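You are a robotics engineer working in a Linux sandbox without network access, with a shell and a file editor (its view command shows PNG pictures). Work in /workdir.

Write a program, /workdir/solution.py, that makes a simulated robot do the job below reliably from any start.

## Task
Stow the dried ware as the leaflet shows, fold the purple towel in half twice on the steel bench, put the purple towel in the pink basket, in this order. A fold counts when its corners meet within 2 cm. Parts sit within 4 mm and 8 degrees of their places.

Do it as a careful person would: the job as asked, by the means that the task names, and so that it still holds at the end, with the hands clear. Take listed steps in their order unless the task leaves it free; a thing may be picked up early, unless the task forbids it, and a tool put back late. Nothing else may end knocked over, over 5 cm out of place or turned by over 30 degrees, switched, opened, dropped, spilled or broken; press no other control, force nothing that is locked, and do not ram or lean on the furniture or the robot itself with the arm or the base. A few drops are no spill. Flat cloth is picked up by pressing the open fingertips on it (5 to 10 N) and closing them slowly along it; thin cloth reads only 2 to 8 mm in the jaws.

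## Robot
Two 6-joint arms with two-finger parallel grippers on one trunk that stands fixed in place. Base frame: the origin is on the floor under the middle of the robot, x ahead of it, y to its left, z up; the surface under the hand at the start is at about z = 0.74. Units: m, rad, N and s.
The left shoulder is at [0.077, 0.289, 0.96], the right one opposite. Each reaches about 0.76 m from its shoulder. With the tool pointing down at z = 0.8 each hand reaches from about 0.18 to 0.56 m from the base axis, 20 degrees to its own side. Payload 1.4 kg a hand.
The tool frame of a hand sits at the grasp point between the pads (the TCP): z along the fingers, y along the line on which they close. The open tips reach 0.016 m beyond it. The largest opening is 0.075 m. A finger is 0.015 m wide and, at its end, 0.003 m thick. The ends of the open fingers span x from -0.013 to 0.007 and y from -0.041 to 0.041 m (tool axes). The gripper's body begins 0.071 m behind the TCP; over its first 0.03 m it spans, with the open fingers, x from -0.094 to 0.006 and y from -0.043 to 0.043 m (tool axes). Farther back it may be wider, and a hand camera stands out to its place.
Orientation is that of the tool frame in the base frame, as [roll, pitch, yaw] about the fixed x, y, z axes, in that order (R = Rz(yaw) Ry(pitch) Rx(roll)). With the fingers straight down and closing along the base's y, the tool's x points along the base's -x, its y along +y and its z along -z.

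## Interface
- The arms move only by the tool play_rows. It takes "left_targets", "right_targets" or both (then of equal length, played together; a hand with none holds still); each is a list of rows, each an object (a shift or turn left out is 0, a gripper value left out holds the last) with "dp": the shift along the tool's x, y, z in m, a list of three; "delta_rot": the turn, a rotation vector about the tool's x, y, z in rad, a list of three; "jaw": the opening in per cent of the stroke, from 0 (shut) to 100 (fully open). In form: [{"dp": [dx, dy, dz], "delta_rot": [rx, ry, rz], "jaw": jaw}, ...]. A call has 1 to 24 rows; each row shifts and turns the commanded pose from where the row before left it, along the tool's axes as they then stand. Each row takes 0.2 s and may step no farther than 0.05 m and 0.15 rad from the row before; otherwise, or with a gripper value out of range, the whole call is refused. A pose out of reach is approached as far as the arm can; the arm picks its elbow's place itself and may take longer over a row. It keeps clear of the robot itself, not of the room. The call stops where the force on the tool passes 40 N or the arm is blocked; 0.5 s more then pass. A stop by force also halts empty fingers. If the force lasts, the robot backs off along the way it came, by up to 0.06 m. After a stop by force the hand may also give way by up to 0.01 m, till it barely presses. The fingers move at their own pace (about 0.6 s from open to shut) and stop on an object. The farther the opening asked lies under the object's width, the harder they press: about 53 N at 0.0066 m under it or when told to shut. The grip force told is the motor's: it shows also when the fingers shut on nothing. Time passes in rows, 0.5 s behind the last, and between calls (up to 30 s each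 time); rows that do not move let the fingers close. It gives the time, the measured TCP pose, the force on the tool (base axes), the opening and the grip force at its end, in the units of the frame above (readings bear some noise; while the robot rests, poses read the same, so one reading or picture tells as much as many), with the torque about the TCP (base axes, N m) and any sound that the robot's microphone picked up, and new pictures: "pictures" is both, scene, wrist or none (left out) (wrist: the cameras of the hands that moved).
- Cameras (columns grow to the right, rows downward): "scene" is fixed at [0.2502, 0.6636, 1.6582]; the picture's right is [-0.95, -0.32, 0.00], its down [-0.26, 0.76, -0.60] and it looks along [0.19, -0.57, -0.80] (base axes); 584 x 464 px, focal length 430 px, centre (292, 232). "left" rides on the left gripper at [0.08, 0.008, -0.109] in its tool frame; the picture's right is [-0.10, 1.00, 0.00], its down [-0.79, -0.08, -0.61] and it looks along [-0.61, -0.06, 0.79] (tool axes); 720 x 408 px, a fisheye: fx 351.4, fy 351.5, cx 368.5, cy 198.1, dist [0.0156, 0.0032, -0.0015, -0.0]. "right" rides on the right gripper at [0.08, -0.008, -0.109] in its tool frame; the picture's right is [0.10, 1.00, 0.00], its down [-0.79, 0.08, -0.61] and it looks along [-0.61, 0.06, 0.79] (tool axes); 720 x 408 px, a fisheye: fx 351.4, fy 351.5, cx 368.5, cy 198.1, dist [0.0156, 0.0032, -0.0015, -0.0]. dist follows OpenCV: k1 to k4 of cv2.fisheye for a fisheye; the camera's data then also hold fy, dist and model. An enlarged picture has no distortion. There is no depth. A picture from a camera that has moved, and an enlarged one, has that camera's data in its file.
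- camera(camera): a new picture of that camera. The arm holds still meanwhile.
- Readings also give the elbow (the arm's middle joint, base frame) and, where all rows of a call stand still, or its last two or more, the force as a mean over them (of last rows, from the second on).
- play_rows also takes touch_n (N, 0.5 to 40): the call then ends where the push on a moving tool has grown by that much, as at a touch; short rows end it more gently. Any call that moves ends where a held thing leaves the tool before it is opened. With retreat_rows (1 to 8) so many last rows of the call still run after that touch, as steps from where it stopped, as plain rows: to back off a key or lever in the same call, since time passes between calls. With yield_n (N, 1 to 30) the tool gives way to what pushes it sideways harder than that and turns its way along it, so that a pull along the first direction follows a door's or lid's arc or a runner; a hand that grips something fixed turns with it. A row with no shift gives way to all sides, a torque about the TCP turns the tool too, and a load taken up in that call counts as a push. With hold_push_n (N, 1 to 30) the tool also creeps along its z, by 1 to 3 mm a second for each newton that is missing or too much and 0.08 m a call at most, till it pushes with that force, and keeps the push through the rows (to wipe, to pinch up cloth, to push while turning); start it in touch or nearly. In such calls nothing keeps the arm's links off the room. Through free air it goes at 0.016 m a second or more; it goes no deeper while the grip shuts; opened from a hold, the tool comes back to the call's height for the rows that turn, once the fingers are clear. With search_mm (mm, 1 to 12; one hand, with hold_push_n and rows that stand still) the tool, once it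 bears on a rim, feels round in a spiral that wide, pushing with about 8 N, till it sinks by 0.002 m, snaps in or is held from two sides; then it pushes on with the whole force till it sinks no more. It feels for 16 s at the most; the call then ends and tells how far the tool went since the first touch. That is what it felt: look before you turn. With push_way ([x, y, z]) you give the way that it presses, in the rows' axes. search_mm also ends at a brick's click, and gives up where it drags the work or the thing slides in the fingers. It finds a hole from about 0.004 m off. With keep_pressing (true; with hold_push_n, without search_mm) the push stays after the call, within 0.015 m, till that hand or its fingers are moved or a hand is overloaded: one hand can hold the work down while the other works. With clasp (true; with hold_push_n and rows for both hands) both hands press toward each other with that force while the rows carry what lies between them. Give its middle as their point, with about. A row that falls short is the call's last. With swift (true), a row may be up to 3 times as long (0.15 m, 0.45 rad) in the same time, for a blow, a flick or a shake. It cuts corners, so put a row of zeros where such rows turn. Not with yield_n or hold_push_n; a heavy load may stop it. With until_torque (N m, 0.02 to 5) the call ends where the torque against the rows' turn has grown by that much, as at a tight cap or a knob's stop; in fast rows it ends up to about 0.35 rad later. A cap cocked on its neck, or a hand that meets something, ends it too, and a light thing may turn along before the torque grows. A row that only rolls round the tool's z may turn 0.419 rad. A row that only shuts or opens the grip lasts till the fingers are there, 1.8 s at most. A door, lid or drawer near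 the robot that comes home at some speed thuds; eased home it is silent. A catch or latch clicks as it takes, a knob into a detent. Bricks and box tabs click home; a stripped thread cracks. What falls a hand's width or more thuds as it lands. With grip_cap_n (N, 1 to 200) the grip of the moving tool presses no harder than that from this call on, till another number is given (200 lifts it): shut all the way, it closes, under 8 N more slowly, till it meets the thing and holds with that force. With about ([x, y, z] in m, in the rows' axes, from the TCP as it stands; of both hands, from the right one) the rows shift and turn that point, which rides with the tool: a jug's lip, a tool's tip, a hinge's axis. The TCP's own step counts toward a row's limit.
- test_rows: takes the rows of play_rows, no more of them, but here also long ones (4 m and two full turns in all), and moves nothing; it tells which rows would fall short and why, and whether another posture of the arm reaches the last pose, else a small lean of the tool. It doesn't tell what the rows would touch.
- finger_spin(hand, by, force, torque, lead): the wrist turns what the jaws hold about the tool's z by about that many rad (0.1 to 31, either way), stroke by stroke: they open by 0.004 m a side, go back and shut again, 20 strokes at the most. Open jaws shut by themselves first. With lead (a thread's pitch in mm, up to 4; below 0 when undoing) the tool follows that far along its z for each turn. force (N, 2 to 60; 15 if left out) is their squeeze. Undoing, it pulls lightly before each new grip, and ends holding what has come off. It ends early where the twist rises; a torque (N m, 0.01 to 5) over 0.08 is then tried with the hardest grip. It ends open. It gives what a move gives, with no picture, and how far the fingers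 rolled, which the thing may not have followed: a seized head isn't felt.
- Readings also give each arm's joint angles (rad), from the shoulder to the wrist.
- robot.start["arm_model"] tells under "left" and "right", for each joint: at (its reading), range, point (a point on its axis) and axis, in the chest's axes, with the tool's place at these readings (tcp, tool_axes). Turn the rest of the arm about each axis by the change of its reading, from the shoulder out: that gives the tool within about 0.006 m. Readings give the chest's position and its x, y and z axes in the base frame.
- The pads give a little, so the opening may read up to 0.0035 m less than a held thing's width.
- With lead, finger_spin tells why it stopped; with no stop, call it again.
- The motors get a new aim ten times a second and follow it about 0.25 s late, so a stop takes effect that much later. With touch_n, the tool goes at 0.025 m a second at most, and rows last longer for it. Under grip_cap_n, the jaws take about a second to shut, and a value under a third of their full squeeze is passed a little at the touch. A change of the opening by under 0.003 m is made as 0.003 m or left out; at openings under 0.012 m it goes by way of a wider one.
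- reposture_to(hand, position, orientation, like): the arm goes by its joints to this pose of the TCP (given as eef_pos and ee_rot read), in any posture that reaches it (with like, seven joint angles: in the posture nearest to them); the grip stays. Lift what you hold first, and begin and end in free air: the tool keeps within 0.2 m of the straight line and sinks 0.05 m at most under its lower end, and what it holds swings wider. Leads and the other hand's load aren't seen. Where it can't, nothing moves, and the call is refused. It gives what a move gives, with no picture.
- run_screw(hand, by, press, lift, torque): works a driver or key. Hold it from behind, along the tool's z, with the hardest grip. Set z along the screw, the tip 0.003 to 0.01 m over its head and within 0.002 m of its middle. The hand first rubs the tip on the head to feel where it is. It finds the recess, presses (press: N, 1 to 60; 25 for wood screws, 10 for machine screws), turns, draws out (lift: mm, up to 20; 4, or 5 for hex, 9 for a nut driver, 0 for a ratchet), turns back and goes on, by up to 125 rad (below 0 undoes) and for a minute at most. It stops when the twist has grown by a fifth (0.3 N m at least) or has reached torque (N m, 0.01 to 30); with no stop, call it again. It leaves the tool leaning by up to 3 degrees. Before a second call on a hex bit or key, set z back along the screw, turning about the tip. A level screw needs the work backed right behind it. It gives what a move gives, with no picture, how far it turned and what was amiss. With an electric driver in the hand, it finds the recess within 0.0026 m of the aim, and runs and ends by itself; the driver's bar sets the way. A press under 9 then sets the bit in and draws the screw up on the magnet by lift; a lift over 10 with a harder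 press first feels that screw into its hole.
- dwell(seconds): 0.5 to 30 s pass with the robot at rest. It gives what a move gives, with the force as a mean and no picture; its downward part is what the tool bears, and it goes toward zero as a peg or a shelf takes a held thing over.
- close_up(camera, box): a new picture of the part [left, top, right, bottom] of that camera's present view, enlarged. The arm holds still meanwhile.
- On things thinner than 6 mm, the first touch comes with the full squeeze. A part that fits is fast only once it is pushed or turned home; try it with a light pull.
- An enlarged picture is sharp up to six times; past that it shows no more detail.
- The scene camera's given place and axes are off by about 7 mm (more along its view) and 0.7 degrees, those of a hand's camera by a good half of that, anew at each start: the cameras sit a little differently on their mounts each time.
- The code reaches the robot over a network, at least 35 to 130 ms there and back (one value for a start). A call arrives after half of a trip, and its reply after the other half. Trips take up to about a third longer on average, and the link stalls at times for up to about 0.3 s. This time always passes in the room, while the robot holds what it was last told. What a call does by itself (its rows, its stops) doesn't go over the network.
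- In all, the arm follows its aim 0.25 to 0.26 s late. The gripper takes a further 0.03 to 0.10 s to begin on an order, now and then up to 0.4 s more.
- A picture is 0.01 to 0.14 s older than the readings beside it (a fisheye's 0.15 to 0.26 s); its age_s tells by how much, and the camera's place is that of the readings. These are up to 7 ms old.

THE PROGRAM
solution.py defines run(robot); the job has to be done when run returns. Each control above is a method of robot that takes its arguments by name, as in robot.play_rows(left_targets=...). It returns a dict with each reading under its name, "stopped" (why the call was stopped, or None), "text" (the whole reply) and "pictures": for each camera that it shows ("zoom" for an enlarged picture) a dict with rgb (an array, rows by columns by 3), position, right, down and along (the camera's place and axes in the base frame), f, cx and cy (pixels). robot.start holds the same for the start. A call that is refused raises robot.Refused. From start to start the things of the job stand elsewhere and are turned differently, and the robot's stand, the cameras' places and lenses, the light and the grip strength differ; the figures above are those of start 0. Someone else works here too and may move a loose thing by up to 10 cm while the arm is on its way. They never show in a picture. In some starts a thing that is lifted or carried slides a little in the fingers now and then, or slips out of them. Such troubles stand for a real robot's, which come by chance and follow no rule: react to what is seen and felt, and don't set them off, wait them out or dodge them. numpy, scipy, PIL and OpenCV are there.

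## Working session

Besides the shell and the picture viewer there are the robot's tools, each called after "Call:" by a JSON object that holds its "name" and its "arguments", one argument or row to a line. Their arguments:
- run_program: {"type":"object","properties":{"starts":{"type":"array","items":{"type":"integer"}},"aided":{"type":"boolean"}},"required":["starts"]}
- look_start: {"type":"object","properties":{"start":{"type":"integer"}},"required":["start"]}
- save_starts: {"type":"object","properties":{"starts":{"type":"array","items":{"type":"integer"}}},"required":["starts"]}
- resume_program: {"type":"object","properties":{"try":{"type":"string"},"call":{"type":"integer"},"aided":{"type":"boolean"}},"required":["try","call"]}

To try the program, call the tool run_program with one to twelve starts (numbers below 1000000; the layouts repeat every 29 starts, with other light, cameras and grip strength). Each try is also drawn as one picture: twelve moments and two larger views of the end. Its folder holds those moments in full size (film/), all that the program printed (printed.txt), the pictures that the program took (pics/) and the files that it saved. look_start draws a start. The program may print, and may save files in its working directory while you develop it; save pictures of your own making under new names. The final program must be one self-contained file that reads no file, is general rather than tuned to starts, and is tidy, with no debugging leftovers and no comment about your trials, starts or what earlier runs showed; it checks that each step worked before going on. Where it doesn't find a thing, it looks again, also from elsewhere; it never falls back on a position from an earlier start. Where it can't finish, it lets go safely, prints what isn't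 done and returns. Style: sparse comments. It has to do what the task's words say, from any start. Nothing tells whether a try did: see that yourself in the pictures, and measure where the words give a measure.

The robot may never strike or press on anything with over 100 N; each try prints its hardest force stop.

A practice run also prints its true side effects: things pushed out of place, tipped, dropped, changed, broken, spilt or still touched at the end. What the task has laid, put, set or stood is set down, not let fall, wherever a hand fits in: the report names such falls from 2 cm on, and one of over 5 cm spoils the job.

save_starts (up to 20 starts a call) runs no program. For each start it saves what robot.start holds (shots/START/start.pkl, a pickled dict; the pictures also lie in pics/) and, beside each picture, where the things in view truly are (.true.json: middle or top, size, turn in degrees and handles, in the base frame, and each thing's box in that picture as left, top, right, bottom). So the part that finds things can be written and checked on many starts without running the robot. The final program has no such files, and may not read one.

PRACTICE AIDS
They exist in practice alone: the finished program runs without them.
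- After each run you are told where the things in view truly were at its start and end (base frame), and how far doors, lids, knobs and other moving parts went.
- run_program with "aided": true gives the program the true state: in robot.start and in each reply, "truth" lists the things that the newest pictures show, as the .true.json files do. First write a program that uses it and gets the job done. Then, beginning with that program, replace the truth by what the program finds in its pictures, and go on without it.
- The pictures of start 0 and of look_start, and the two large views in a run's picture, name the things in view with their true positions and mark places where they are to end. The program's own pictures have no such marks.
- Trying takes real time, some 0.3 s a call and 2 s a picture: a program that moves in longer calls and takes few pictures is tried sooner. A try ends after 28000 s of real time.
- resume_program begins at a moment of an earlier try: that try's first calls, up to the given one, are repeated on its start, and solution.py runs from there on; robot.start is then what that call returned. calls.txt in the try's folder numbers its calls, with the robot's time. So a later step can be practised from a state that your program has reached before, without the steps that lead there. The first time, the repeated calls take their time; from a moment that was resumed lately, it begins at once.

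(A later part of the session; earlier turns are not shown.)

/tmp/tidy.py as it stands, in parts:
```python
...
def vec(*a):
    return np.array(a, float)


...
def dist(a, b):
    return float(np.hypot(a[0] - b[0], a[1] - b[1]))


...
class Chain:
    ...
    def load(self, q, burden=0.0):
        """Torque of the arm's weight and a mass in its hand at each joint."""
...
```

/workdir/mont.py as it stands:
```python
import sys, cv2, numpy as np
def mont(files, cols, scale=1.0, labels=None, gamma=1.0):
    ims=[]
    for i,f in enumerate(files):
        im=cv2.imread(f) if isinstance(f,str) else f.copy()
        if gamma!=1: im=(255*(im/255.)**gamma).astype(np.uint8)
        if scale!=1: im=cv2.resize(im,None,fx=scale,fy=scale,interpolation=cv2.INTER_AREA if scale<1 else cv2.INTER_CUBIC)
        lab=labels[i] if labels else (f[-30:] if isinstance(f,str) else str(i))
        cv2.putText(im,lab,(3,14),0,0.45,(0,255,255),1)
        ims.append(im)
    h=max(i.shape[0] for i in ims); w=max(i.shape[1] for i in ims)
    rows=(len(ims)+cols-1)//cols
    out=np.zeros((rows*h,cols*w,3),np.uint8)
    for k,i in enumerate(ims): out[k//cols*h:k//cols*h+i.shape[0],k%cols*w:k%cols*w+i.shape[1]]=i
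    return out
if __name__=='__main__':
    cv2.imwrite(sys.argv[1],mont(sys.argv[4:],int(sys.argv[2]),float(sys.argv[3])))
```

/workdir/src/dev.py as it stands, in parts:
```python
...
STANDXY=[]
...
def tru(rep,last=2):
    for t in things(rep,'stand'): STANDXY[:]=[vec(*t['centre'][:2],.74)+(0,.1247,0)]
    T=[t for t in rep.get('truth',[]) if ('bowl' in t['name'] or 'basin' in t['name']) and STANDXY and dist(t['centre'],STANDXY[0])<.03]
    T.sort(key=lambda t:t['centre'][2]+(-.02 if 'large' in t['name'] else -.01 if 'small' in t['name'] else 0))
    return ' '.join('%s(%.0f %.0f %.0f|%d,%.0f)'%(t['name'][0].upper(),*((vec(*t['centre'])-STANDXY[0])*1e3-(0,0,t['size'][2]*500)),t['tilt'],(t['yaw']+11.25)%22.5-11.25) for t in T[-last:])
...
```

View /workdir/v/a.png

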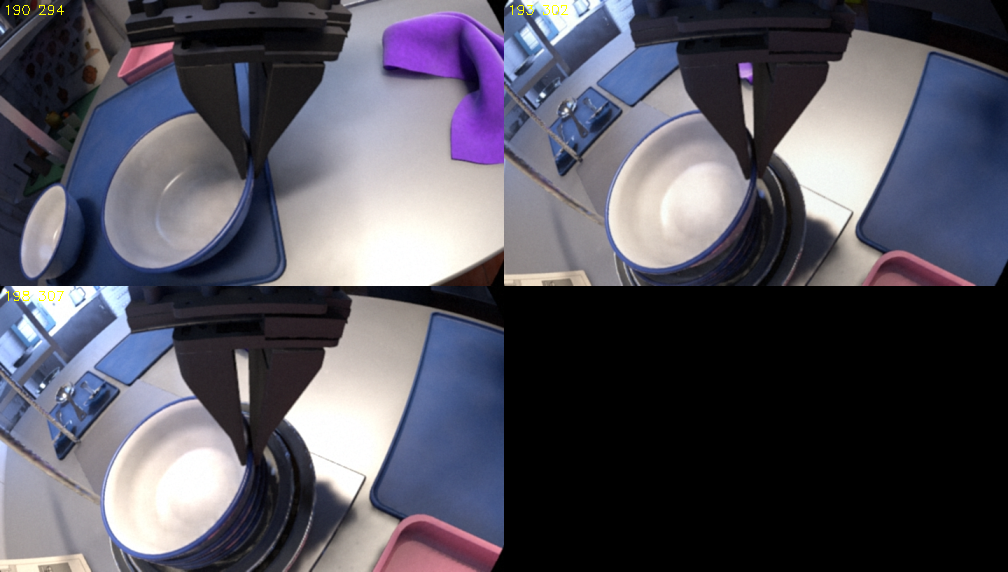

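```bash
cd /workdir; cat > t82.py <<'EOF'
# held bowl over the stack: true place against the hand's reading, relative to the last look before letting go
import pickle,sys,numpy as np,glob,re
from off import *
rows=[]
for d in sorted(glob.glob('runs/08[3578]_*')):
    try: start,calls=pickle.load(open(d+'/tape.pkl','rb'))
    except Exception: continue
    for c in calls: tru(c[2])
    def top(rep):
        T=[t for t in rep.get('truth',[]) if 'bowl' in t['name'] and dist(t['centre'],STANDXY[0])<.04]
        return vec(*max(T,key=lambda t:t['centre'][2])['centre']) if T else None
    for i,(n,k,rep) in enumerate(calls):
        if n=='camera' and calls[i-1][0]=='play_rows':
            kk=calls[i-1][1]; side='left' if 'left_targets' in kk else 'right'
            if len(kk[side+'_targets'])<9 or calls[i-1][2][side+'_finger_gap']>.008 or top(rep) is None or top(rep)[2]<.82: continue
            j=next((j for j in range(i+1,min(i+9,len(calls))) if calls[j][0]=='camera'),None)
            if j is None or calls[j-1][0]!='play_rows' or calls[j-1][2][side+'_finger_gap']>.008 or top(calls[j][2]) is None: continue
            rd=lambda r:(np.array(r[side+'_eef_pos']),Rotation.from_euler('xyz',r[side+'_ee_rot']).as_matrix())
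            p,R=rd(calls[j-1][2]); h=R.T@(top(calls[j][2])-p)
            for m in range(i-1,j-1):
                r=calls[m][2]
                if calls[m][0]!='play_rows' or top(r) is None: continue
                p,R=rd(r); e=(top(r)-p-R@h)*1e3
                rows.append((r[side+'_joint angles'][3],*e,d[14:],side,m-i,r[side+'_joint angles']))
rows.sort()
E=np.array([r[:4] for r in rows])
for a,b in zip((.2,.4,.45,.5,.55,.6,.7,.8,1),(.4,.45,.5,.55,.6,.7,.8,1,2)):
    k=(E[:,0]>=a)&(E[:,0]<b)
    if k.any(): print(a,b,k.sum(),E[k,1:].mean(0).round(1),E[k,1:].std(0).round(1),E[k,3].min().round(),E[k,3].max().round())
for r in rows:
    if np.linalg.norm(r[1:4])>8: print('%.2f (%.0f %.0f %.0f)'%r[:4],*r[4:])
EOF
python3 t82.py
```

```text
0.2 0.4 4 [-13.3   4.4 -25.5] [ 8.8  6.9 19.4] -45.0 0.0
0.4 0.45 8 [ 1.2 -1.6  5.3] [11.6  7.2 25.1] -40.0 53.0
0.45 0.5 12 [ 2.8 -0.7  9.9] [11.4  7.1 24.1] -26.0 50.0
0.5 0.55 31 [ 4.5 -2.9 11.7] [10.9  6.  21.8] -19.0 51.0
0.55 0.6 35 [1.2 0.  3.1] [5.  3.1 9.4] -9.0 34.0
0.6 0.7 117 [-0.2 -0.1  0.5] [1.9 1.8 3.3] -11.0 17.0
0.7 0.8 159 [-0.2  0.1 -0.1] [1.7 1.2 2.5] -27.0 3.0
0.8 1 358 [ 0.1 -0.2  0.3] [0.7 1.1 0.8] -2.0 2.0
1 2 327 [-0.   1.1 -8.9] [ 0.9 32.4 40.3] -195.0 12.0
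0.36 (-21 10 -43) 172 left -1 [0.485, 1.152, 0.0, 0.365, 1.197, 1.45, -1.791]
0.38 (-22 12 -45) 171 left -1 [0.485, 1.145, 0.0, 0.377, 1.187, 1.443, -1.789]
0.38 (-8 -3 -14) 170 right -1 [0.482, 1.129, 0.0, 0.377, 1.267, 1.728, 1.883]
0.41 (23 -17 53) 132 left -1 [0.574, 1.201, 0.0, 0.412, 1.3, 1.47, -1.772]
0.41 (12 -8 29) 169 left 1 [0.45, 1.189, 0.0, 0.415, 1.248, 1.534, -1.485]
0.45 (-20 10 -40) 166 left -1 [0.469, 1.133, 0.0, 0.447, 1.154, 1.403, -1.84]
0.48 (-5 -3 -7) 158 right -1 [0.414, 1.089, 0.0, 0.476, 1.192, 1.58, 1.604]
0.48 (-13 5 -26) 157 left -1 [0.538, 1.105, 0.0, 0.478, 1.134, 1.548, -1.649]
0.48 (22 -16 50) 132 left -1 [0.543, 1.189, 0.0, 0.482, 1.262, 1.403, -1.918]
0.49 (25 -10 50) 169 left -1 [0.363, 1.127, 0.0, 0.494, 1.173, 1.785, 1.196]
0.50 (18 14 49) 172 right -1 [0.534, 1.119, 0.0, 0.499, 0.969, 1.457, -0.752]
0.50 (11 -9 25) 134 left -1 [0.557, 1.107, 0.0, 0.501, 1.169, 1.225, -1.302]
0.50 (-11 5 -19) 142 left -1 [0.489, 1.096, 0.0, 0.503, 1.157, 1.45, -1.775]
0.50 (22 -15 51) 161 left -1 [0.543, 1.176, 0.0, 0.503, 1.257, 1.395, -1.923]
0.50 (24 -14 48) 169 left -1 [0.456, 1.136, 0.0, 0.504, 1.241, 1.534, -1.485]
0.51 (-7 5 -11) 137 left -1 [0.415, 1.126, 0.0, 0.506, 1.107, 1.559, 1.534]
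0.51 (19 -16 46) 132 left -1 [0.59, 1.166, 0.0, 0.508, 1.23, 1.501, -1.653]
0.52 (21 -10 48) 141 left -1 [0.456, 1.14, 0.0, 0.515, 1.021, 1.171, -1.093]
0.52 (-10 4 -14) 166 left -1 [0.482, 1.084, 0.0, 0.517, 1.157, 1.452, -1.827]
0.52 (5 -2 7) 169 left 3 [0.452, 1.229, 0.0, 0.517, 1.178, 1.538, -1.487]
0.52 (21 -7 45) 170 left -1 [0.393, 1.141, 0.0, 0.524, 0.918, 1.709, 0.756]
0.53 (-7 2 -11) 171 left -1 [0.497, 1.094, 0.0, 0.527, 1.134, 1.475, -1.772]
0.53 (-5 2 -11) 157 left -1 [0.524, 1.093, 0.0, 0.531, 1.143, 1.721, 1.981]
0.53 (22 -11 43) 169 left -1 [0.438, 1.161, 0.0, 0.531, 1.225, 1.504, -1.609]
0.53 (-6 5 -11) 142 left -1 [0.49, 1.094, 0.0, 0.532, 1.14, 1.447, -1.791]
0.54 (21 -6 39) 140 left -1 [0.375, 1.103, 0.0, 0.536, 1.148, 1.808, 1.223]
0.54 (14 -8 31) 170 left -1 [0.506, 1.145, 0.0, 0.539, 0.948, 1.337, -0.902]
0.54 (15 -10 36) 141 left -1 [0.489, 1.108, 0.0, 0.539, 0.962, 1.274, -0.935]
0.54 (5 -4 15) 172 left 1 [0.469, 1.073, 0.0, 0.541, 1.19, 1.391, -1.813]
0.55 (5 -2 8) 163 left -1 [0.564, 1.119, 0.0, 0.545, 1.218, 1.642, 1.852]
0.56 (19 -8 34) 140 left -1 [0.374, 1.115, 0.0, 0.559, 1.237, 1.424, -1.927]
0.56 (-6 3 -9) 166 left -1 [0.419, 1.101, 0.0, 0.56, 1.072, 1.559, 1.566]
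0.58 (11 -7 23) 161 left -1 [0.536, 1.107, 0.0, 0.578, 1.089, 1.803, 1.185]
0.58 (16 -6 30) 169 left -1 [0.398, 1.121, 0.0, 0.583, 1.201, 1.45, -1.808]
0.59 (8 7 21) 143 right -1 [0.527, 1.079, 0.0, 0.59, 0.892, 1.44, -0.771]
0.59 (7 -2 15) 171 left 1 [0.487, 1.056, 0.0, 0.593, 1.15, 1.443, -1.799]
0.60 (7 -7 17) 161 left -1 [0.59, 1.115, 0.0, 0.604, 1.164, 1.492, -1.651]
0.61 (6 -4 14) 170 left -1 [0.525, 1.086, 0.0, 0.606, 0.874, 1.377, -0.815]
0.61 (4 6 9) 137 right -1 [0.532, 1.058, 0.0, 0.611, 0.887, 1.443, -0.719]
0.61 (4 4 10) 166 right -1 [0.531, 1.063, 0.0, 0.611, 0.892, 1.44, -0.768]
0.63 (-5 4 -6) 132 left 1 [0.595, 1.101, 0.0, 0.634, 1.082, 1.489, -1.658]
0.64 (7 -5 15) 157 left 1 [0.541, 1.031, 0.0, 0.641, 1.038, 1.546, -1.653]
0.64 (5 -6 11) 140 left -1 [0.433, 1.103, 0.0, 0.642, 1.141, 1.494, -1.642]
0.66 (-9 4 -11) 132 left 1 [0.543, 1.1, 0.0, 0.658, 1.073, 1.4, -1.927]
0.70 (-18 8 -27) 169 left 2 [0.45, 1.114, 0.0, 0.7, 0.96, 1.538, -1.484]
0.72 (-6 4 -9) 140 left 2 [0.375, 1.108, 0.0, 0.721, 1.047, 1.4, -1.936]
1.34 (0 148 7) 150 left 4 [0.92, 0.744, 0.0, 1.342, 0.574, 1.611, 0.983]
1.34 (0 145 11) 150 left 5 [0.918, 0.745, 0.0, 1.344, 0.581, 1.609, 0.984]
1.53 (-2 -19 -193) 150 left 1 [0.555, 0.126, 0.0, 1.534, 0.915, 1.318, 0.731]
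1.59 (-0 -140 -187) 177 left 2 [-0.11, 0.04, 0.0, 1.593, 1.185, 1.063, 0.117]
1.60 (-1 -140 -187) 177 left 2 [-0.108, 0.035, 0.0, 1.6, 1.178, 1.065, 0.122]
1.60 (0 -140 -187) 177 left 2 [-0.11, 0.035, 0.0, 1.602, 1.178, 1.065, 0.12]
1.64 (-0 -20 -194) 177 left 1 [0.267, 0.017, 0.0, 1.637, 0.977, 1.19, 0.518]
1.64 (1 151 11) 139 left 4 [0.881, 0.565, 0.0, 1.639, 0.424, 1.567, 0.897]
1.64 (-1 -21 -194) 177 left 1 [0.272, 0.017, 0.0, 1.641, 0.974, 1.197, 0.518]
1.64 (2 150 10) 168 left 4 [0.864, 0.565, 0.0, 1.641, 0.422, 1.559, 0.888]
1.64 (-1 -20 -192) 177 left 1 [0.269, 0.017, 0.0, 1.642, 0.97, 1.192, 0.52]
1.67 (-2 -21 -194) 168 left 1 [0.435, -0.009, 0.0, 1.672, 0.904, 1.243, 0.585]
1.67 (-1 -18 -194) 139 left 1 [0.456, -0.017, 0.0, 1.672, 0.913, 1.25, 0.593]
1.67 (-0 -138 -192) 133 left 2 [-0.122, -0.044, 0.0, 1.672, 1.223, 1.044, -0.028]
1.68 (-3 -136 -191) 150 left 2 [0.229, -0.019, 0.0, 1.681, 1.012, 1.171, 0.436]
1.70 (-2 -18 -195) 133 left 1 [0.293, -0.052, 0.0, 1.7, 1.007, 1.187, 0.407]
1.72 (-5 -142 -192) 168 left 2 [0.052, -0.075, 0.0, 1.716, 1.073, 1.086, 0.213]
1.72 (-5 -141 -193) 139 left 2 [0.066, -0.091, 0.0, 1.721, 1.082, 1.087, 0.216]
1.74 (1 13 -87) 150 left 3 [0.668, 0.251, 0.0, 1.735, 0.646, 1.44, 0.782]
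1.82 (-0 128 6) 177 left 5 [0.716, 0.452, 0.0, 1.824, 0.365, 1.531, 0.846]
1.83 (1 147 12) 133 left 5 [0.792, 0.449, 0.0, 1.833, 0.389, 1.548, 0.785]
1.83 (3 130 9) 177 left 4 [0.716, 0.45, 0.0, 1.833, 0.361, 1.52, 0.848]
1.84 (4 148 11) 133 left 4 [0.798, 0.442, 0.0, 1.84, 0.389, 1.548, 0.785]
1.87 (2 119 11) 177 left 3 [0.691, 0.422, 0.0, 1.873, 0.347, 1.506, 0.829]
1.88 (-1 109 7) 177 left 4 [0.675, 0.41, 0.0, 1.883, 0.351, 1.515, 0.812]
1.90 (-2 15 -91) 168 left 3 [0.571, 0.101, 0.0, 1.902, 0.593, 1.379, 0.656]
1.91 (1 16 -90) 177 left 3 [0.419, 0.094, 0.0, 1.906, 0.646, 1.335, 0.602]
1.91 (3 109 8) 177 left 3 [0.67, 0.396, 0.0, 1.908, 0.337, 1.496, 0.812]
1.91 (1 15 -88) 139 left 3 [0.592, 0.089, 0.0, 1.913, 0.6, 1.388, 0.665]
1.99 (1 15 -90) 133 left 3 [0.45, 0.017, 0.0, 1.988, 0.658, 1.339, 0.501]
2.07 (-100 -30 18) 161 left -1 [0.548, 0.387, 0.0, 2.068, 0.162, 1.253, 0.771]
2.11 (-75 -138 -82) 151 left 5 [-0.393, 0.293, 0.0, 2.107, 0.71, 0.567, -0.237]
2.12 (-85 -123 -98) 146 left 5 [-0.211, 0.291, 0.0, 2.121, 0.433, 0.59, 0.086]
2.13 (-94 -35 10) 163 left -1 [0.565, 0.344, 0.0, 2.128, 0.115, 1.25, 0.749]
2.13 (-92 -25 -2) 136 left -1 [0.564, 0.349, 0.0, 2.131, 0.059, 1.251, 0.754]
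2.14 (-96 -43 5) 134 left -1 [0.565, 0.344, 0.0, 2.14, 0.101, 1.25, 0.745]
2.14 (-96 -25 -7) 165 left -1 [0.557, 0.335, 0.0, 2.142, 0.061, 1.246, 0.752]
2.15 (-99 -39 -17) 159 left -1 [0.593, 0.339, 0.0, 2.149, 0.058, 1.321, 0.771]
2.16 (-95 -5 -35) 146 left -1 [0.257, 0.3, 0.0, 2.159, 0.122, 1.089, 0.475]
2.16 (-90 -25 -14) 150 left -1 [0.579, 0.323, 0.0, 2.161, 0.037, 1.283, 0.799]
2.16 (-87 -11 -15) 155 left -1 [0.572, 0.323, 0.0, 2.162, 0.009, 1.255, 0.731]
2.16 (-81 -126 -93) 175 left 6 [-0.215, 0.265, 0.0, 2.162, 0.428, 0.571, 0.087]
2.17 (-92 -71 12) 170 left -1 [0.419, 0.319, 0.0, 2.168, 0.154, 1.194, 0.646]
2.17 (-101 -23 -27) 167 left -1 [0.588, 0.319, 0.0, 2.169, 0.028, 1.295, 0.829]
2.17 (-86 -172 -34) 169 left 6 [-0.202, 0.29, 0.0, 2.169, 0.517, 0.602, 0.155]
2.17 (-97 -14 -30) 175 left -1 [0.262, 0.29, 0.0, 2.175, 0.12, 1.098, 0.482]
2.18 (-75 -138 -27) 151 left 4 [-0.394, 0.435, 0.0, 2.182, 0.496, 0.567, -0.237]
2.19 (-101 -26 -12) 138 left -1 [0.585, 0.298, 0.0, 2.187, 0.037, 1.29, 0.817]
2.19 (-86 1 -18) 178 left -1 [0.604, 0.302, 0.0, 2.189, -0.021, 1.262, 0.712]
2.19 (-103 -147 -65) 176 left 5 [-0.225, 0.25, 0.0, 2.194, 0.552, 0.602, 0.035]
2.19 (-84 -125 -44) 146 left 4 [-0.215, 0.431, 0.0, 2.194, 0.222, 0.588, 0.082]
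2.21 (-90 -60 -9) 158 left -1 [0.436, 0.291, 0.0, 2.206, 0.091, 1.213, 0.63]
2.21 (-90 2 -25) 149 left -1 [0.597, 0.279, 0.0, 2.21, -0.019, 1.257, 0.712]
2.21 (-90 -28 -31) 157 left -1 [0.443, 0.272, 0.0, 2.21, 0.026, 1.215, 0.628]
2.21 (-99 -149 -68) 147 left 5 [-0.216, 0.23, 0.0, 2.213, 0.518, 0.595, 0.056]
2.22 (-86 -75 15) 169 left -1 [0.272, 0.272, 0.0, 2.222, 0.223, 1.122, 0.564]
2.22 (-83 -37 -17) 171 left -1 [0.431, 0.269, 0.0, 2.224, 0.024, 1.196, 0.682]
2.23 (-96 -93 13) 146 left 3 [-0.115, 0.642, 0.0, 2.232, -0.169, 0.618, 0.244]
2.23 (-72 -148 -57) 144 left 5 [-0.173, 0.211, 0.0, 2.234, 0.424, 0.644, 0.094]
2.24 (-111 -32 -5) 176 left -1 [0.276, 0.258, 0.0, 2.238, 0.195, 1.112, 0.475]
2.24 (-83 -175 19) 169 left 5 [-0.208, 0.426, 0.0, 2.239, 0.319, 0.602, 0.154]
2.24 (-80 -125 -40) 175 left 5 [-0.211, 0.412, 0.0, 2.239, 0.197, 0.569, 0.091]
2.24 (-78 -149 -62) 173 left 5 [-0.187, 0.209, 0.0, 2.239, 0.429, 0.641, 0.08]
2.24 (-89 -25 -27) 142 left -1 [0.436, 0.257, 0.0, 2.241, 0.023, 1.204, 0.682]
2.25 (-96 -78 24) 146 left 1 [-0.073, 0.679, 0.0, 2.248, -0.272, 0.634, 0.309]
2.25 (-78 -45 -14) 156 left -1 [0.452, 0.248, 0.0, 2.25, 0.023, 1.213, 0.616]
2.25 (271 -2 16) 161 left -1 [0.473, 0.026, 0.0, 2.255, 0.281, 2.229, 1.922]
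2.26 (-87 -105 29) 151 left 3 [-0.284, 0.614, 0.0, 2.26, 0.061, 0.569, -0.04]
2.26 (-78 -41 -13) 172 left -1 [0.438, 0.237, 0.0, 2.26, 0.026, 1.18, 0.688]
2.26 (-103 -38 -4) 147 left -1 [0.279, 0.239, 0.0, 2.262, 0.185, 1.115, 0.478]
2.26 (-82 -50 -13) 144 left -1 [0.304, 0.236, 0.0, 2.262, 0.12, 1.159, 0.483]
2.26 (-94 -68 11) 146 left 2 [-0.052, 0.642, 0.0, 2.264, -0.276, 0.635, 0.333]
2.27 (-87 -52 -15) 173 left -1 [0.302, 0.236, 0.0, 2.265, 0.119, 1.159, 0.487]
2.27 (256 27 3) 172 left -1 [0.342, 0.019, 0.0, 2.269, 0.11, 2.176, 1.936]
2.27 (-68 -67 4) 177 left -1 [0.291, 0.225, 0.0, 2.272, 0.099, 1.143, 0.578]
2.28 (-103 -145 -14) 176 left 4 [-0.222, 0.393, 0.0, 2.276, 0.314, 0.6, 0.044]
2.28 (-77 -40 -15) 137 left -1 [0.433, 0.225, 0.0, 2.276, 0.016, 1.173, 0.66]
2.28 (-92 -92 18) 175 left 4 [-0.108, 0.625, 0.0, 2.279, -0.204, 0.599, 0.262]
2.28 (-73 -39 -11) 166 left -1 [0.45, 0.216, 0.0, 2.283, 0.017, 1.189, 0.677]
2.29 (-94 -146 82) 169 left 4 [-0.103, 0.639, 0.0, 2.285, -0.087, 0.641, 0.326]
2.29 (-88 -89 40) 151 left 1 [-0.241, 0.651, 0.0, 2.288, -0.063, 0.576, 0.033]
2.29 (-98 -150 -13) 147 left 4 [-0.218, 0.384, 0.0, 2.29, 0.293, 0.593, 0.054]
2.29 (-93 -82 33) 175 left 1 [-0.066, 0.667, 0.0, 2.29, -0.297, 0.639, 0.312]
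2.29 (-92 -78 30) 175 left 2 [-0.066, 0.667, 0.0, 2.29, -0.302, 0.625, 0.314]
2.29 (-103 -34 -27) 145 left -1 [0.461, 0.216, 0.0, 2.292, 0.063, 1.232, 0.735]
2.30 (-92 -36 -19) 174 left -1 [0.471, 0.215, 0.0, 2.299, 0.047, 1.243, 0.744]
2.30 (-84 -20 -13) 168 left -1 [0.459, 0.209, 0.0, 2.299, 0.019, 1.201, 0.642]
2.30 (-92 -25 -13) 162 left -1 [0.311, 0.199, 0.0, 2.3, 0.11, 1.136, 0.466]
2.30 (-82 -172 -40) 170 left 5 [-0.04, 0.187, 0.0, 2.3, 0.251, 0.66, 0.37]
2.30 (-70 -148 -56) 148 left 5 [-0.182, 0.162, 0.0, 2.304, 0.37, 0.63, 0.202]
2.31 (-92 -133 94) 169 left 2 [-0.063, 0.681, 0.0, 2.309, -0.204, 0.651, 0.393]
2.31 (-81 -125 -78) 153 left 5 [-0.188, 0.15, 0.0, 2.309, 0.412, 0.627, 0.089]
2.31 (249 0 3) 169 left -1 [0.04, 0.035, 0.0, 2.309, 0.016, 1.918, 1.658]
2.31 (-91 -71 16) 175 left 3 [-0.045, 0.627, 0.0, 2.313, -0.319, 0.625, 0.354]
2.31 (-89 -134 101) 169 left 1 [-0.054, 0.679, 0.0, 2.313, -0.199, 0.67, 0.403]
2.31 (-87 -82 29) 151 left 2 [-0.22, 0.607, 0.0, 2.313, -0.079, 0.576, 0.07]
2.31 (-72 -147 -1) 144 left 4 [-0.175, 0.37, 0.0, 2.313, 0.188, 0.644, 0.093]
2.31 (-94 -124 80) 169 left 3 [-0.042, 0.641, 0.0, 2.314, -0.195, 0.654, 0.417]
2.31 (-77 -150 -6) 173 left 4 [-0.188, 0.37, 0.0, 2.314, 0.195, 0.639, 0.079]
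2.32 (-79 -119 -69) 162 left 5 [-0.161, 0.148, 0.0, 2.316, 0.368, 0.621, 0.099]
2.32 (-115 -114 47) 176 left 3 [-0.113, 0.616, 0.0, 2.318, -0.105, 0.625, 0.227]
2.32 (-80 -23 -11) 139 left -1 [0.478, 0.192, 0.0, 2.318, 0.007, 1.208, 0.658]
2.33 (-109 -119 52) 147 left 3 [-0.11, 0.611, 0.0, 2.325, -0.108, 0.632, 0.229]
2.33 (-85 -20 -29) 151 left -1 [0.133, 0.166, 0.0, 2.325, 0.141, 1.031, 0.354]
2.33 (-82 -167 -61) 158 left 5 [-0.044, 0.164, 0.0, 2.328, 0.206, 0.677, 0.33]
2.33 (-77 -52 -14) 148 left -1 [0.319, 0.18, 0.0, 2.33, 0.073, 1.159, 0.611]
2.33 (256 -0 5) 170 left -1 [0.182, 0.01, 0.0, 2.33, 0.04, 2.018, 1.688]
2.34 (-76 -139 -84) 157 left 5 [-0.042, 0.136, 0.0, 2.337, 0.162, 0.672, 0.319]
2.34 (-90 -21 -25) 153 left -1 [0.318, 0.173, 0.0, 2.34, 0.086, 1.148, 0.513]
2.34 (-89 -120 56) 173 left 3 [-0.082, 0.606, 0.0, 2.344, -0.204, 0.674, 0.246]
2.35 (-114 -92 47) 176 left 2 [-0.052, 0.623, 0.0, 2.346, -0.213, 0.642, 0.305]
2.35 (-113 -104 59) 176 left 1 [-0.073, 0.646, 0.0, 2.346, -0.211, 0.651, 0.286]
2.35 (-78 -124 -84) 160 left 5 [-0.202, 0.106, 0.0, 2.346, 0.412, 0.611, 0.024]
2.35 (254 -14 4) 158 left -1 [0.15, -0.003, 0.0, 2.346, -0.04, 1.953, 1.58]
2.35 (-108 -106 63) 147 left 1 [-0.068, 0.648, 0.0, 2.349, -0.223, 0.653, 0.286]
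2.35 (-80 -133 -89) 142 left 5 [-0.058, 0.138, 0.0, 2.349, 0.155, 0.653, 0.368]
2.35 (-49 -124 -40) 177 left 6 [-0.087, 0.145, 0.0, 2.349, 0.218, 0.648, 0.349]
2.35 (-94 -118 -53) 161 left 5 [0.168, 0.183, 0.0, 2.351, 0.0, 0.757, 0.653]
2.35 (-80 -134 -70) 133 left 5 [-0.197, 0.108, 0.0, 2.351, 0.424, 0.607, 0.033]
2.36 (-102 -70 66) 161 left 2 [0.309, 0.663, 0.0, 2.356, -0.583, 0.843, 0.794]
2.36 (-101 -80 82) 161 left 1 [0.29, 0.695, 0.0, 2.356, -0.585, 0.841, 0.777]
2.36 (-84 -120 57) 144 left 3 [-0.068, 0.602, 0.0, 2.356, -0.237, 0.682, 0.272]
2.36 (-109 -98 53) 147 left 2 [-0.047, 0.618, 0.0, 2.358, -0.227, 0.651, 0.319]
2.36 (-90 -110 66) 173 left 1 [-0.044, 0.648, 0.0, 2.358, -0.307, 0.689, 0.307]
2.36 (259 -4 -4) 159 left -1 [0.445, -0.119, 0.0, 2.358, 0.279, 2.194, 1.899]
2.37 (-93 -37 -11) 133 left -1 [0.321, 0.154, 0.0, 2.365, 0.089, 1.143, 0.48]
2.37 (-103 -91 66) 161 left 3 [0.251, 0.644, 0.0, 2.368, -0.529, 0.812, 0.738]
2.37 (-85 -110 67) 144 left 1 [-0.03, 0.646, 0.0, 2.368, -0.344, 0.7, 0.332]
2.37 (-91 -18 -24) 160 left -1 [0.33, 0.148, 0.0, 2.37, 0.054, 1.147, 0.487]
2.37 (-76 -128 -90) 164 left 6 [-0.243, 0.086, 0.0, 2.372, 0.44, 0.616, -0.012]
2.37 (-92 -144 78) 170 left 3 [0.059, 0.613, 0.0, 2.374, -0.347, 0.714, 0.503]
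2.37 (-84 -97 55) 144 left 2 [-0.003, 0.611, 0.0, 2.374, -0.333, 0.7, 0.353]
2.38 (-89 -99 54) 173 left 2 [-0.019, 0.613, 0.0, 2.375, -0.319, 0.689, 0.337]
2.38 (-80 -173 13) 170 left 4 [-0.044, 0.349, 0.0, 2.375, 0.021, 0.66, 0.367]
2.38 (-67 -145 -68) 172 left 5 [-0.045, 0.105, 0.0, 2.379, 0.162, 0.642, 0.379]
2.38 (254 7 0) 156 left -1 [0.255, -0.07, 0.0, 2.379, -0.003, 2.08, 1.709]
2.38 (-90 -133 91) 170 left 1 [0.098, 0.663, 0.0, 2.381, -0.438, 0.737, 0.555]
2.38 (-91 -124 78) 170 left 2 [0.117, 0.628, 0.0, 2.382, -0.429, 0.738, 0.576]
2.38 (-69 -148 -4) 148 left 4 [-0.182, 0.326, 0.0, 2.384, 0.12, 0.63, 0.204]
2.39 (-97 -154 -82) 145 left 5 [-0.073, 0.101, 0.0, 2.386, 0.243, 0.672, 0.367]
2.39 (-80 -126 -23) 153 left 4 [-0.188, 0.318, 0.0, 2.388, 0.168, 0.625, 0.089]
2.39 (-66 -137 -74) 171 left 5 [-0.024, 0.11, 0.0, 2.388, 0.096, 0.667, 0.433]
2.39 (-68 -133 -66) 156 left 5 [0.01, 0.108, 0.0, 2.389, 0.091, 0.688, 0.374]
2.39 (252 -6 6) 151 left -1 [-0.159, -0.059, 0.0, 2.391, -0.154, 1.724, 1.431]
2.40 (-78 -119 -12) 162 left 4 [-0.161, 0.321, 0.0, 2.398, 0.113, 0.62, 0.099]
2.40 (-64 -143 -68) 137 left 5 [-0.054, 0.098, 0.0, 2.398, 0.155, 0.63, 0.354]
2.40 (-89 -131 -54) 163 left 5 [0.162, 0.136, 0.0, 2.4, -0.007, 0.754, 0.606]
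2.40 (-92 -137 54) 158 left 3 [0.063, 0.599, 0.0, 2.405, -0.417, 0.728, 0.476]
2.40 (251 -17 7) 175 left -1 [-0.04, -0.068, 0.0, 2.405, -0.154, 1.785, 1.477]
2.41 (-87 -121 -75) 165 left 6 [0.145, 0.134, 0.0, 2.407, -0.047, 0.731, 0.592]
2.41 (-70 -123 -84) 135 left 5 [-0.208, 0.045, 0.0, 2.407, 0.38, 0.627, 0.061]
2.41 (249 -15 4) 146 left -1 [-0.035, -0.08, 0.0, 2.407, -0.134, 1.789, 1.489]
2.41 (-91 -127 68) 158 left 1 [0.101, 0.642, 0.0, 2.409, -0.494, 0.756, 0.525]
2.41 (-81 -117 -71) 136 left 5 [0.176, 0.126, 0.0, 2.409, -0.066, 0.757, 0.625]
2.41 (-91 -66 47) 136 left 2 [0.319, 0.651, 0.0, 2.41, -0.696, 0.841, 0.771]
2.41 (-79 -168 -6) 158 left 4 [-0.044, 0.328, 0.0, 2.41, -0.04, 0.677, 0.33]
2.41 (253 -2 4) 144 left -1 [0.031, -0.077, 0.0, 2.41, -0.065, 1.929, 1.532]
2.41 (254 -10 6) 163 left -1 [0.38, -0.096, 0.0, 2.41, 0.124, 2.108, 1.796]
2.41 (-91 -75 57) 136 left 1 [0.3, 0.684, 0.0, 2.412, -0.719, 0.834, 0.756]
2.41 (-91 -113 52) 158 left 2 [0.122, 0.614, 0.0, 2.412, -0.497, 0.749, 0.543]
2.41 (-62 -138 -70) 166 left 5 [-0.038, 0.079, 0.0, 2.412, 0.138, 0.641, 0.374]
2.41 (-96 -75 50) 150 left 2 [0.309, 0.686, 0.0, 2.414, -0.733, 0.862, 0.794]
2.41 (-95 -66 40) 150 left 3 [0.332, 0.656, 0.0, 2.414, -0.717, 0.874, 0.806]
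2.41 (-84 -119 -80) 150 left 6 [0.18, 0.119, 0.0, 2.414, -0.077, 0.778, 0.658]
2.41 (253 3 3) 157 left -1 [0.215, -0.11, 0.0, 2.414, -0.037, 2.053, 1.696]
2.42 (256 -2 5) 150 left -1 [0.497, -0.133, 0.0, 2.416, 0.169, 2.229, 1.965]
2.42 (-98 -79 50) 165 left 1 [0.284, 0.672, 0.0, 2.417, -0.702, 0.827, 0.745]
2.42 (-76 -140 -28) 157 left 4 [-0.045, 0.312, 0.0, 2.417, -0.091, 0.672, 0.318]
2.42 (252 -2 5) 173 left -1 [0.03, -0.077, 0.0, 2.417, -0.079, 1.929, 1.529]
2.42 (-95 -143 -90) 167 left 5 [0.117, 0.101, 0.0, 2.419, -0.01, 0.75, 0.614]
2.42 (254 2 6) 137 left -1 [0.187, -0.101, 0.0, 2.419, -0.061, 2.002, 1.7]
2.42 (-98 -79 50) 165 left 2 [0.284, 0.677, 0.0, 2.421, -0.716, 0.827, 0.745]
2.42 (-96 -89 73) 163 left 1 [0.291, 0.67, 0.0, 2.421, -0.653, 0.834, 0.738]
2.42 (-95 -78 60) 163 left 2 [0.311, 0.639, 0.0, 2.421, -0.642, 0.836, 0.757]
2.42 (-92 -121 2) 161 left 4 [0.166, 0.356, 0.0, 2.421, -0.237, 0.757, 0.653]
2.42 (-80 -136 -36) 142 left 4 [-0.065, 0.307, 0.0, 2.421, -0.079, 0.651, 0.363]
2.42 (254 -9 6) 134 left -1 [0.391, -0.112, 0.0, 2.421, 0.134, 2.117, 1.801]
2.42 (-95 -18 -42) 164 left -1 [0.333, 0.105, 0.0, 2.423, 0.007, 1.166, 0.527]
2.42 (-94 -65 38) 165 left 3 [0.307, 0.649, 0.0, 2.423, -0.709, 0.826, 0.761]
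2.42 (-91 -89 49) 162 left 3 [-0.052, 0.581, 0.0, 2.423, -0.309, 0.66, 0.269]
2.42 (-88 -109 29) 157 left 3 [0.059, 0.593, 0.0, 2.423, -0.503, 0.719, 0.469]
2.42 (255 3 2) 166 left -1 [0.171, -0.106, 0.0, 2.423, -0.059, 1.981, 1.686]
2.42 (257 2 4) 171 left -1 [0.18, -0.113, 0.0, 2.423, -0.047, 2.005, 1.716]
2.42 (-87 -20 -35) 135 left -1 [0.346, 0.087, 0.0, 2.424, 0.019, 1.178, 0.543]
2.42 (-81 -117 56) 148 left 3 [-0.066, 0.581, 0.0, 2.424, -0.326, 0.67, 0.391]
2.42 (-49 -121 10) 177 left 5 [-0.082, 0.312, 0.0, 2.424, -0.031, 0.648, 0.354]
2.43 (-96 -98 76) 134 left 1 [0.297, 0.675, 0.0, 2.426, -0.661, 0.843, 0.74]
2.43 (-93 -90 46) 136 left 3 [0.257, 0.627, 0.0, 2.426, -0.651, 0.81, 0.717]
2.43 (-88 -97 38) 157 left 1 [0.105, 0.641, 0.0, 2.426, -0.599, 0.75, 0.524]
2.43 (-84 -146 -72) 174 left 5 [-0.035, 0.08, 0.0, 2.426, 0.169, 0.688, 0.426]
2.43 (257 2 5) 142 left -1 [0.19, -0.117, 0.0, 2.426, -0.042, 2.011, 1.721]
2.43 (-86 -84 28) 157 left 2 [0.127, 0.607, 0.0, 2.428, -0.581, 0.749, 0.545]
2.43 (-78 -111 -83) 155 left 5 [0.155, 0.11, 0.0, 2.428, -0.087, 0.742, 0.574]
2.43 (-93 -75 49) 150 left 1 [0.321, 0.675, 0.0, 2.429, -0.747, 0.878, 0.801]
2.43 (255 -8 0) 178 left -1 [0.394, -0.145, 0.0, 2.429, 0.052, 2.107, 1.747]
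2.43 (-101 -95 55) 159 left 1 [0.33, 0.682, 0.0, 2.431, -0.733, 0.918, 0.777]
2.43 (-101 -84 40) 159 left 2 [0.353, 0.646, 0.0, 2.431, -0.717, 0.922, 0.791]
2.43 (-96 -90 41) 150 left 4 [0.269, 0.634, 0.0, 2.431, -0.674, 0.841, 0.756]
2.43 (-92 -94 34) 142 left 1 [0.082, 0.635, 0.0, 2.431, -0.578, 0.728, 0.564]
2.43 (-92 -105 22) 142 left 3 [0.04, 0.586, 0.0, 2.431, -0.494, 0.698, 0.513]
2.43 (-89 -64 41) 155 left 1 [0.295, 0.672, 0.0, 2.431, -0.754, 0.831, 0.716]
2.43 (-78 -124 -28) 160 left 4 [-0.202, 0.281, 0.0, 2.431, 0.152, 0.611, 0.026]
2.43 (-61 -88 71) 177 left 4 [0.033, 0.588, 0.0, 2.431, -0.443, 0.702, 0.517]
2.43 (-87 -55 32) 155 left 2 [0.318, 0.641, 0.0, 2.433, -0.74, 0.841, 0.735]
2.44 (-97 -102 60) 163 left 3 [0.255, 0.614, 0.0, 2.435, -0.595, 0.81, 0.71]
2.44 (-91 -77 61) 162 left 1 [-0.009, 0.632, 0.0, 2.435, -0.428, 0.677, 0.344]
2.44 (-94 -95 72) 134 left 2 [0.297, 0.675, 0.0, 2.436, -0.682, 0.833, 0.74]
2.44 (-92 -95 33) 153 left 3 [-0.075, 0.565, 0.0, 2.436, -0.293, 0.661, 0.278]
2.44 (-91 -80 19) 142 left 2 [0.106, 0.602, 0.0, 2.436, -0.578, 0.73, 0.585]
2.44 (-80 -104 68) 148 left 1 [-0.021, 0.625, 0.0, 2.436, -0.422, 0.696, 0.449]
2.44 (-79 -135 -14) 133 left 4 [-0.199, 0.284, 0.0, 2.436, 0.166, 0.607, 0.031]
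2.44 (252 -3 6) 148 left -1 [0.002, -0.11, 0.0, 2.438, -0.099, 1.894, 1.609]
2.44 (-83 -133 -58) 134 left 6 [0.169, 0.12, 0.0, 2.44, -0.052, 0.738, 0.613]
2.44 (-61 -77 82) 177 left 2 [0.077, 0.644, 0.0, 2.44, -0.555, 0.73, 0.574]
2.44 (-95 -89 40) 165 left 4 [0.246, 0.628, 0.0, 2.442, -0.661, 0.794, 0.705]
2.44 (-60 -66 70) 177 left 3 [0.098, 0.6, 0.0, 2.443, -0.534, 0.726, 0.599]
2.44 (-93 -86 57) 134 left 3 [0.318, 0.637, 0.0, 2.445, -0.681, 0.834, 0.768]
2.44 (-89 -140 -73) 159 left 5 [0.194, 0.108, 0.0, 2.445, -0.087, 0.824, 0.641]
2.44 (255 -7 2) 149 left -1 [0.394, -0.162, 0.0, 2.445, 0.051, 2.105, 1.751]
2.45 (-81 -93 54) 148 left 2 [0.007, 0.59, 0.0, 2.447, -0.435, 0.693, 0.485]
2.45 (-77 -88 51) 171 left 1 [0.133, 0.637, 0.0, 2.447, -0.63, 0.754, 0.62]
2.45 (-61 -83 85) 177 left 1 [0.073, 0.646, 0.0, 2.447, -0.564, 0.742, 0.579]
2.45 (-93 -84 45) 153 left 1 [-0.028, 0.613, 0.0, 2.449, -0.407, 0.688, 0.344]
2.45 (-77 -128 -36) 164 left 5 [-0.243, 0.26, 0.0, 2.449, 0.187, 0.616, -0.01]
2.45 (-90 -66 46) 162 left 2 [0.017, 0.592, 0.0, 2.45, -0.433, 0.682, 0.37]
2.45 (-78 -101 37) 171 left 3 [0.087, 0.583, 0.0, 2.45, -0.553, 0.723, 0.572]
2.45 (-89 -79 31) 155 left 3 [0.253, 0.618, 0.0, 2.452, -0.695, 0.806, 0.679]
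2.45 (-103 -87 25) 167 left 2 [0.284, 0.632, 0.0, 2.454, -0.71, 0.846, 0.789]
2.45 (-101 -108 41) 159 left 3 [0.29, 0.623, 0.0, 2.454, -0.677, 0.887, 0.738]
2.46 (-83 -120 -94) 149 left 5 [0.099, 0.063, 0.0, 2.456, -0.031, 0.705, 0.463]
2.46 (-77 -78 35) 171 left 2 [0.152, 0.6, 0.0, 2.456, -0.632, 0.752, 0.641]
2.46 (258 5 3) 136 left -1 [0.433, -0.185, 0.0, 2.456, 0.161, 2.164, 1.89]
2.46 (-103 -97 35) 167 left 1 [0.264, 0.66, 0.0, 2.457, -0.724, 0.841, 0.766]
2.46 (-92 -72 30) 153 left 2 [-0.007, 0.574, 0.0, 2.459, -0.403, 0.681, 0.367]
2.46 (-79 -113 47) 172 left 3 [0.063, 0.581, 0.0, 2.459, -0.515, 0.695, 0.529]
2.46 (-66 -147 -13) 172 left 4 [-0.049, 0.288, 0.0, 2.459, -0.096, 0.642, 0.377]
2.46 (-105 -109 26) 167 left 3 [0.225, 0.611, 0.0, 2.461, -0.651, 0.817, 0.731]
2.46 (-94 -109 57) 134 left 4 [0.257, 0.614, 0.0, 2.463, -0.634, 0.805, 0.71]
2.46 (-78 -101 58) 172 left 1 [0.108, 0.628, 0.0, 2.463, -0.602, 0.723, 0.588]
2.46 (-78 -93 57) 156 left 1 [0.148, 0.635, 0.0, 2.463, -0.649, 0.764, 0.553]
2.46 (-90 -122 -79) 138 left 6 [0.15, 0.086, 0.0, 2.464, -0.079, 0.744, 0.648]
2.46 (-77 -88 45) 172 left 2 [0.129, 0.597, 0.0, 2.464, -0.597, 0.723, 0.602]
2.46 (-66 -136 -22) 171 left 4 [-0.023, 0.291, 0.0, 2.464, -0.164, 0.667, 0.435]
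2.47 (-74 -113 -86) 178 left 6 [0.14, 0.061, 0.0, 2.466, -0.07, 0.721, 0.513]
2.47 (255 1 3) 167 left -1 [0.435, -0.182, 0.0, 2.466, 0.138, 2.19, 1.937]
2.47 (-76 -106 48) 156 left 3 [0.106, 0.578, 0.0, 2.47, -0.562, 0.738, 0.506]
2.47 (-69 -112 -78) 168 left 5 [0.009, 0.04, 0.0, 2.47, 0.07, 0.67, 0.408]
2.47 (-95 -152 -28) 145 left 4 [-0.07, 0.278, 0.0, 2.471, -0.023, 0.672, 0.37]
2.47 (-74 -82 48) 156 left 2 [0.175, 0.595, 0.0, 2.473, -0.639, 0.771, 0.583]
2.48 (-69 -116 -76) 139 left 5 [0.014, 0.023, 0.0, 2.475, 0.077, 0.672, 0.41]
2.48 (-65 -135 -11) 156 left 4 [0.005, 0.284, 0.0, 2.475, -0.166, 0.686, 0.37]
2.48 (259 5 1) 155 left -1 [0.438, -0.202, 0.0, 2.475, 0.133, 2.166, 1.874]
2.48 (-64 -140 -16) 137 left 4 [-0.047, 0.284, 0.0, 2.477, -0.119, 0.63, 0.361]
2.48 (-108 -121 32) 145 left 3 [0.044, 0.564, 0.0, 2.478, -0.443, 0.724, 0.529]
2.48 (-86 -132 -1) 163 left 4 [0.162, 0.312, 0.0, 2.478, -0.26, 0.754, 0.606]
2.48 (254 -1 4) 165 left -1 [0.403, -0.192, 0.0, 2.478, 0.127, 2.143, 1.855]
2.48 (255 -3 2) 138 left -1 [0.419, -0.206, 0.0, 2.478, 0.131, 2.173, 1.909]
2.48 (-99 -80 49) 138 left 2 [0.298, 0.654, 0.0, 2.48, -0.759, 0.855, 0.796]
2.48 (-98 -67 34) 138 left 3 [0.316, 0.621, 0.0, 2.48, -0.754, 0.846, 0.815]
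2.48 (-90 -93 30) 160 left 3 [-0.086, 0.545, 0.0, 2.48, -0.325, 0.646, 0.22]
2.48 (-86 -67 40) 178 left 1 [0.284, 0.663, 0.0, 2.48, -0.801, 0.817, 0.661]
2.48 (-86 -63 39) 178 left 2 [0.29, 0.661, 0.0, 2.48, -0.805, 0.817, 0.661]
2.48 (-85 -120 -21) 165 left 5 [0.148, 0.321, 0.0, 2.48, -0.309, 0.733, 0.595]
2.48 (-92 -79 42) 160 left 1 [-0.038, 0.595, 0.0, 2.482, -0.426, 0.667, 0.284]
2.48 (-91 -103 47) 133 left 3 [-0.079, 0.55, 0.0, 2.484, -0.307, 0.646, 0.227]
2.48 (-75 -109 41) 137 left 3 [0.063, 0.565, 0.0, 2.484, -0.534, 0.688, 0.517]
2.48 (-80 -119 -16) 136 left 4 [0.173, 0.316, 0.0, 2.485, -0.333, 0.756, 0.625]
2.49 (-100 -87 54) 138 left 1 [0.302, 0.651, 0.0, 2.487, -0.757, 0.88, 0.803]
2.49 (-84 -122 -21) 150 left 5 [0.173, 0.323, 0.0, 2.487, -0.347, 0.777, 0.654]
2.49 (-75 -93 51) 137 left 1 [0.115, 0.618, 0.0, 2.487, -0.637, 0.723, 0.579]
2.49 (-74 -95 58) 166 left 1 [0.115, 0.621, 0.0, 2.489, -0.637, 0.721, 0.581]
2.49 (-74 -83 38) 137 left 2 [0.133, 0.585, 0.0, 2.489, -0.628, 0.717, 0.595]
2.49 (-63 -141 -15) 166 left 4 [-0.042, 0.267, 0.0, 2.489, -0.124, 0.641, 0.372]
2.49 (-107 -110 44) 145 left 1 [0.089, 0.62, 0.0, 2.491, -0.555, 0.754, 0.59]
2.49 (-93 -72 34) 149 left 1 [0.25, 0.649, 0.0, 2.491, -0.771, 0.792, 0.628]
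2.49 (-82 -54 28) 178 left 3 [0.314, 0.625, 0.0, 2.491, -0.799, 0.824, 0.689]
2.49 (-74 -109 47) 166 left 3 [0.068, 0.565, 0.0, 2.491, -0.539, 0.695, 0.522]
2.49 (257 -0 -5) 162 left -1 [0.016, -0.258, 0.0, 2.491, 0.105, 1.895, 1.494]
2.50 (-100 -90 33) 138 left 4 [0.253, 0.593, 0.0, 2.496, -0.7, 0.812, 0.761]
2.50 (-92 -93 58) 133 left 1 [-0.035, 0.6, 0.0, 2.496, -0.422, 0.665, 0.295]
2.50 (-106 -98 28) 145 left 2 [0.113, 0.579, 0.0, 2.498, -0.55, 0.756, 0.614]
2.50 (-72 -85 48) 166 left 2 [0.138, 0.585, 0.0, 2.498, -0.634, 0.726, 0.607]
2.50 (-96 -115 40) 174 left 3 [0.079, 0.562, 0.0, 2.499, -0.501, 0.744, 0.576]
2.50 (-90 -62 19) 149 left 2 [0.274, 0.611, 0.0, 2.499, -0.771, 0.799, 0.649]
2.50 (-85 -76 26) 178 left 4 [0.248, 0.606, 0.0, 2.501, -0.75, 0.782, 0.632]
2.50 (-68 -122 -31) 135 left 4 [-0.208, 0.218, 0.0, 2.501, 0.113, 0.627, 0.061]
2.50 (-95 -102 52) 174 left 1 [0.124, 0.62, 0.0, 2.503, -0.6, 0.771, 0.627]
2.50 (-84 -144 -21) 174 left 4 [-0.028, 0.262, 0.0, 2.503, -0.096, 0.689, 0.433]
2.50 (257 1 -5) 133 left -1 [0.019, -0.284, 0.0, 2.503, 0.113, 1.888, 1.494]
2.50 (-95 -91 40) 174 left 2 [0.147, 0.583, 0.0, 2.505, -0.586, 0.771, 0.649]
2.50 (-89 -71 29) 160 left 2 [-0.016, 0.553, 0.0, 2.505, -0.438, 0.668, 0.318]
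2.50 (-83 -138 -5) 134 left 5 [0.159, 0.305, 0.0, 2.505, -0.288, 0.737, 0.602]
2.50 (-76 -110 -30) 155 left 4 [0.157, 0.298, 0.0, 2.505, -0.354, 0.742, 0.574]
2.51 (-93 -142 -33) 167 left 4 [0.119, 0.3, 0.0, 2.506, -0.3, 0.75, 0.614]
2.51 (-92 -98 17) 164 left 4 [-0.119, 0.532, 0.0, 2.508, -0.333, 0.644, 0.206]
2.51 (-92 -87 24) 149 left 3 [0.204, 0.59, 0.0, 2.508, -0.7, 0.763, 0.585]
2.51 (-89 -80 48) 133 left 2 [-0.005, 0.564, 0.0, 2.51, -0.428, 0.667, 0.325]
2.51 (-89 -138 -19) 159 left 4 [0.195, 0.309, 0.0, 2.512, -0.356, 0.824, 0.642]
2.53 (-92 -84 29) 164 left 2 [-0.066, 0.585, 0.0, 2.529, -0.471, 0.663, 0.291]
2.53 (-81 -67 48) 168 left 1 [0.169, 0.616, 0.0, 2.529, -0.709, 0.77, 0.597]
2.54 (-91 -85 35) 164 left 1 [-0.059, 0.581, 0.0, 2.536, -0.468, 0.684, 0.293]
2.54 (-79 -58 37) 168 left 2 [0.19, 0.579, 0.0, 2.536, -0.703, 0.77, 0.621]
2.54 (253 -1 2) 176 left -1 [0.002, -0.222, 0.0, 2.536, 0.017, 1.873, 1.534]
2.54 (-89 -122 -26) 138 left 5 [0.15, 0.278, 0.0, 2.538, -0.344, 0.744, 0.648]
2.54 (-82 -120 -39) 149 left 4 [0.101, 0.26, 0.0, 2.539, -0.312, 0.705, 0.463]
2.54 (-80 -81 38) 168 left 3 [0.122, 0.559, 0.0, 2.539, -0.628, 0.737, 0.552]
2.54 (-90 -75 13) 164 left 3 [-0.044, 0.534, 0.0, 2.543, -0.464, 0.663, 0.316]
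2.54 (-74 -110 -32) 178 left 5 [0.143, 0.269, 0.0, 2.545, -0.363, 0.723, 0.517]
2.54 (254 -5 2) 145 left -1 [0.22, -0.264, 0.0, 2.545, 0.047, 2.054, 1.765]
2.55 (252 -1 2) 174 left -1 [0.227, -0.258, 0.0, 2.546, 0.042, 2.061, 1.777]
2.55 (253 -1 4) 147 left -1 [0.003, -0.227, 0.0, 2.546, 0.003, 1.874, 1.529]
2.55 (258 -2 -3) 135 left -1 [0.024, -0.363, 0.0, 2.548, 0.075, 1.913, 1.546]
2.55 (-69 -113 -23) 168 left 4 [0.007, 0.241, 0.0, 2.55, -0.209, 0.67, 0.407]
2.55 (259 -2 -0) 164 left -1 [0.031, -0.358, 0.0, 2.552, 0.068, 1.92, 1.546]
2.55 (-80 -92 28) 135 left 3 [-0.084, 0.506, 0.0, 2.553, -0.393, 0.663, 0.262]
2.56 (-78 -83 40) 139 left 3 [0.131, 0.55, 0.0, 2.559, -0.649, 0.74, 0.557]
2.56 (-78 -72 50) 139 left 1 [0.178, 0.611, 0.0, 2.559, -0.75, 0.773, 0.611]
2.56 (-76 -59 37) 139 left 2 [0.204, 0.567, 0.0, 2.559, -0.728, 0.778, 0.63]
2.57 (-82 -78 35) 135 left 1 [-0.03, 0.557, 0.0, 2.567, -0.525, 0.691, 0.34]
2.57 (-66 -115 -20) 139 left 4 [0.014, 0.22, 0.0, 2.567, -0.215, 0.672, 0.41]
2.57 (255 -0 1) 139 left -1 [0.215, -0.318, 0.0, 2.567, 0.028, 2.016, 1.662]
2.57 (256 1 2) 168 left -1 [0.23, -0.311, 0.0, 2.567, 0.037, 2.032, 1.691]
2.58 (-81 -69 25) 135 left 2 [-0.002, 0.517, 0.0, 2.58, -0.525, 0.693, 0.38]
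2.58 (255 7 2) 160 left -1 [0.115, -0.321, 0.0, 2.581, 0.002, 1.984, 1.578]
2.58 (253 -0 2) 153 left -1 [0.024, -0.305, 0.0, 2.585, -0.03, 1.909, 1.541]
```

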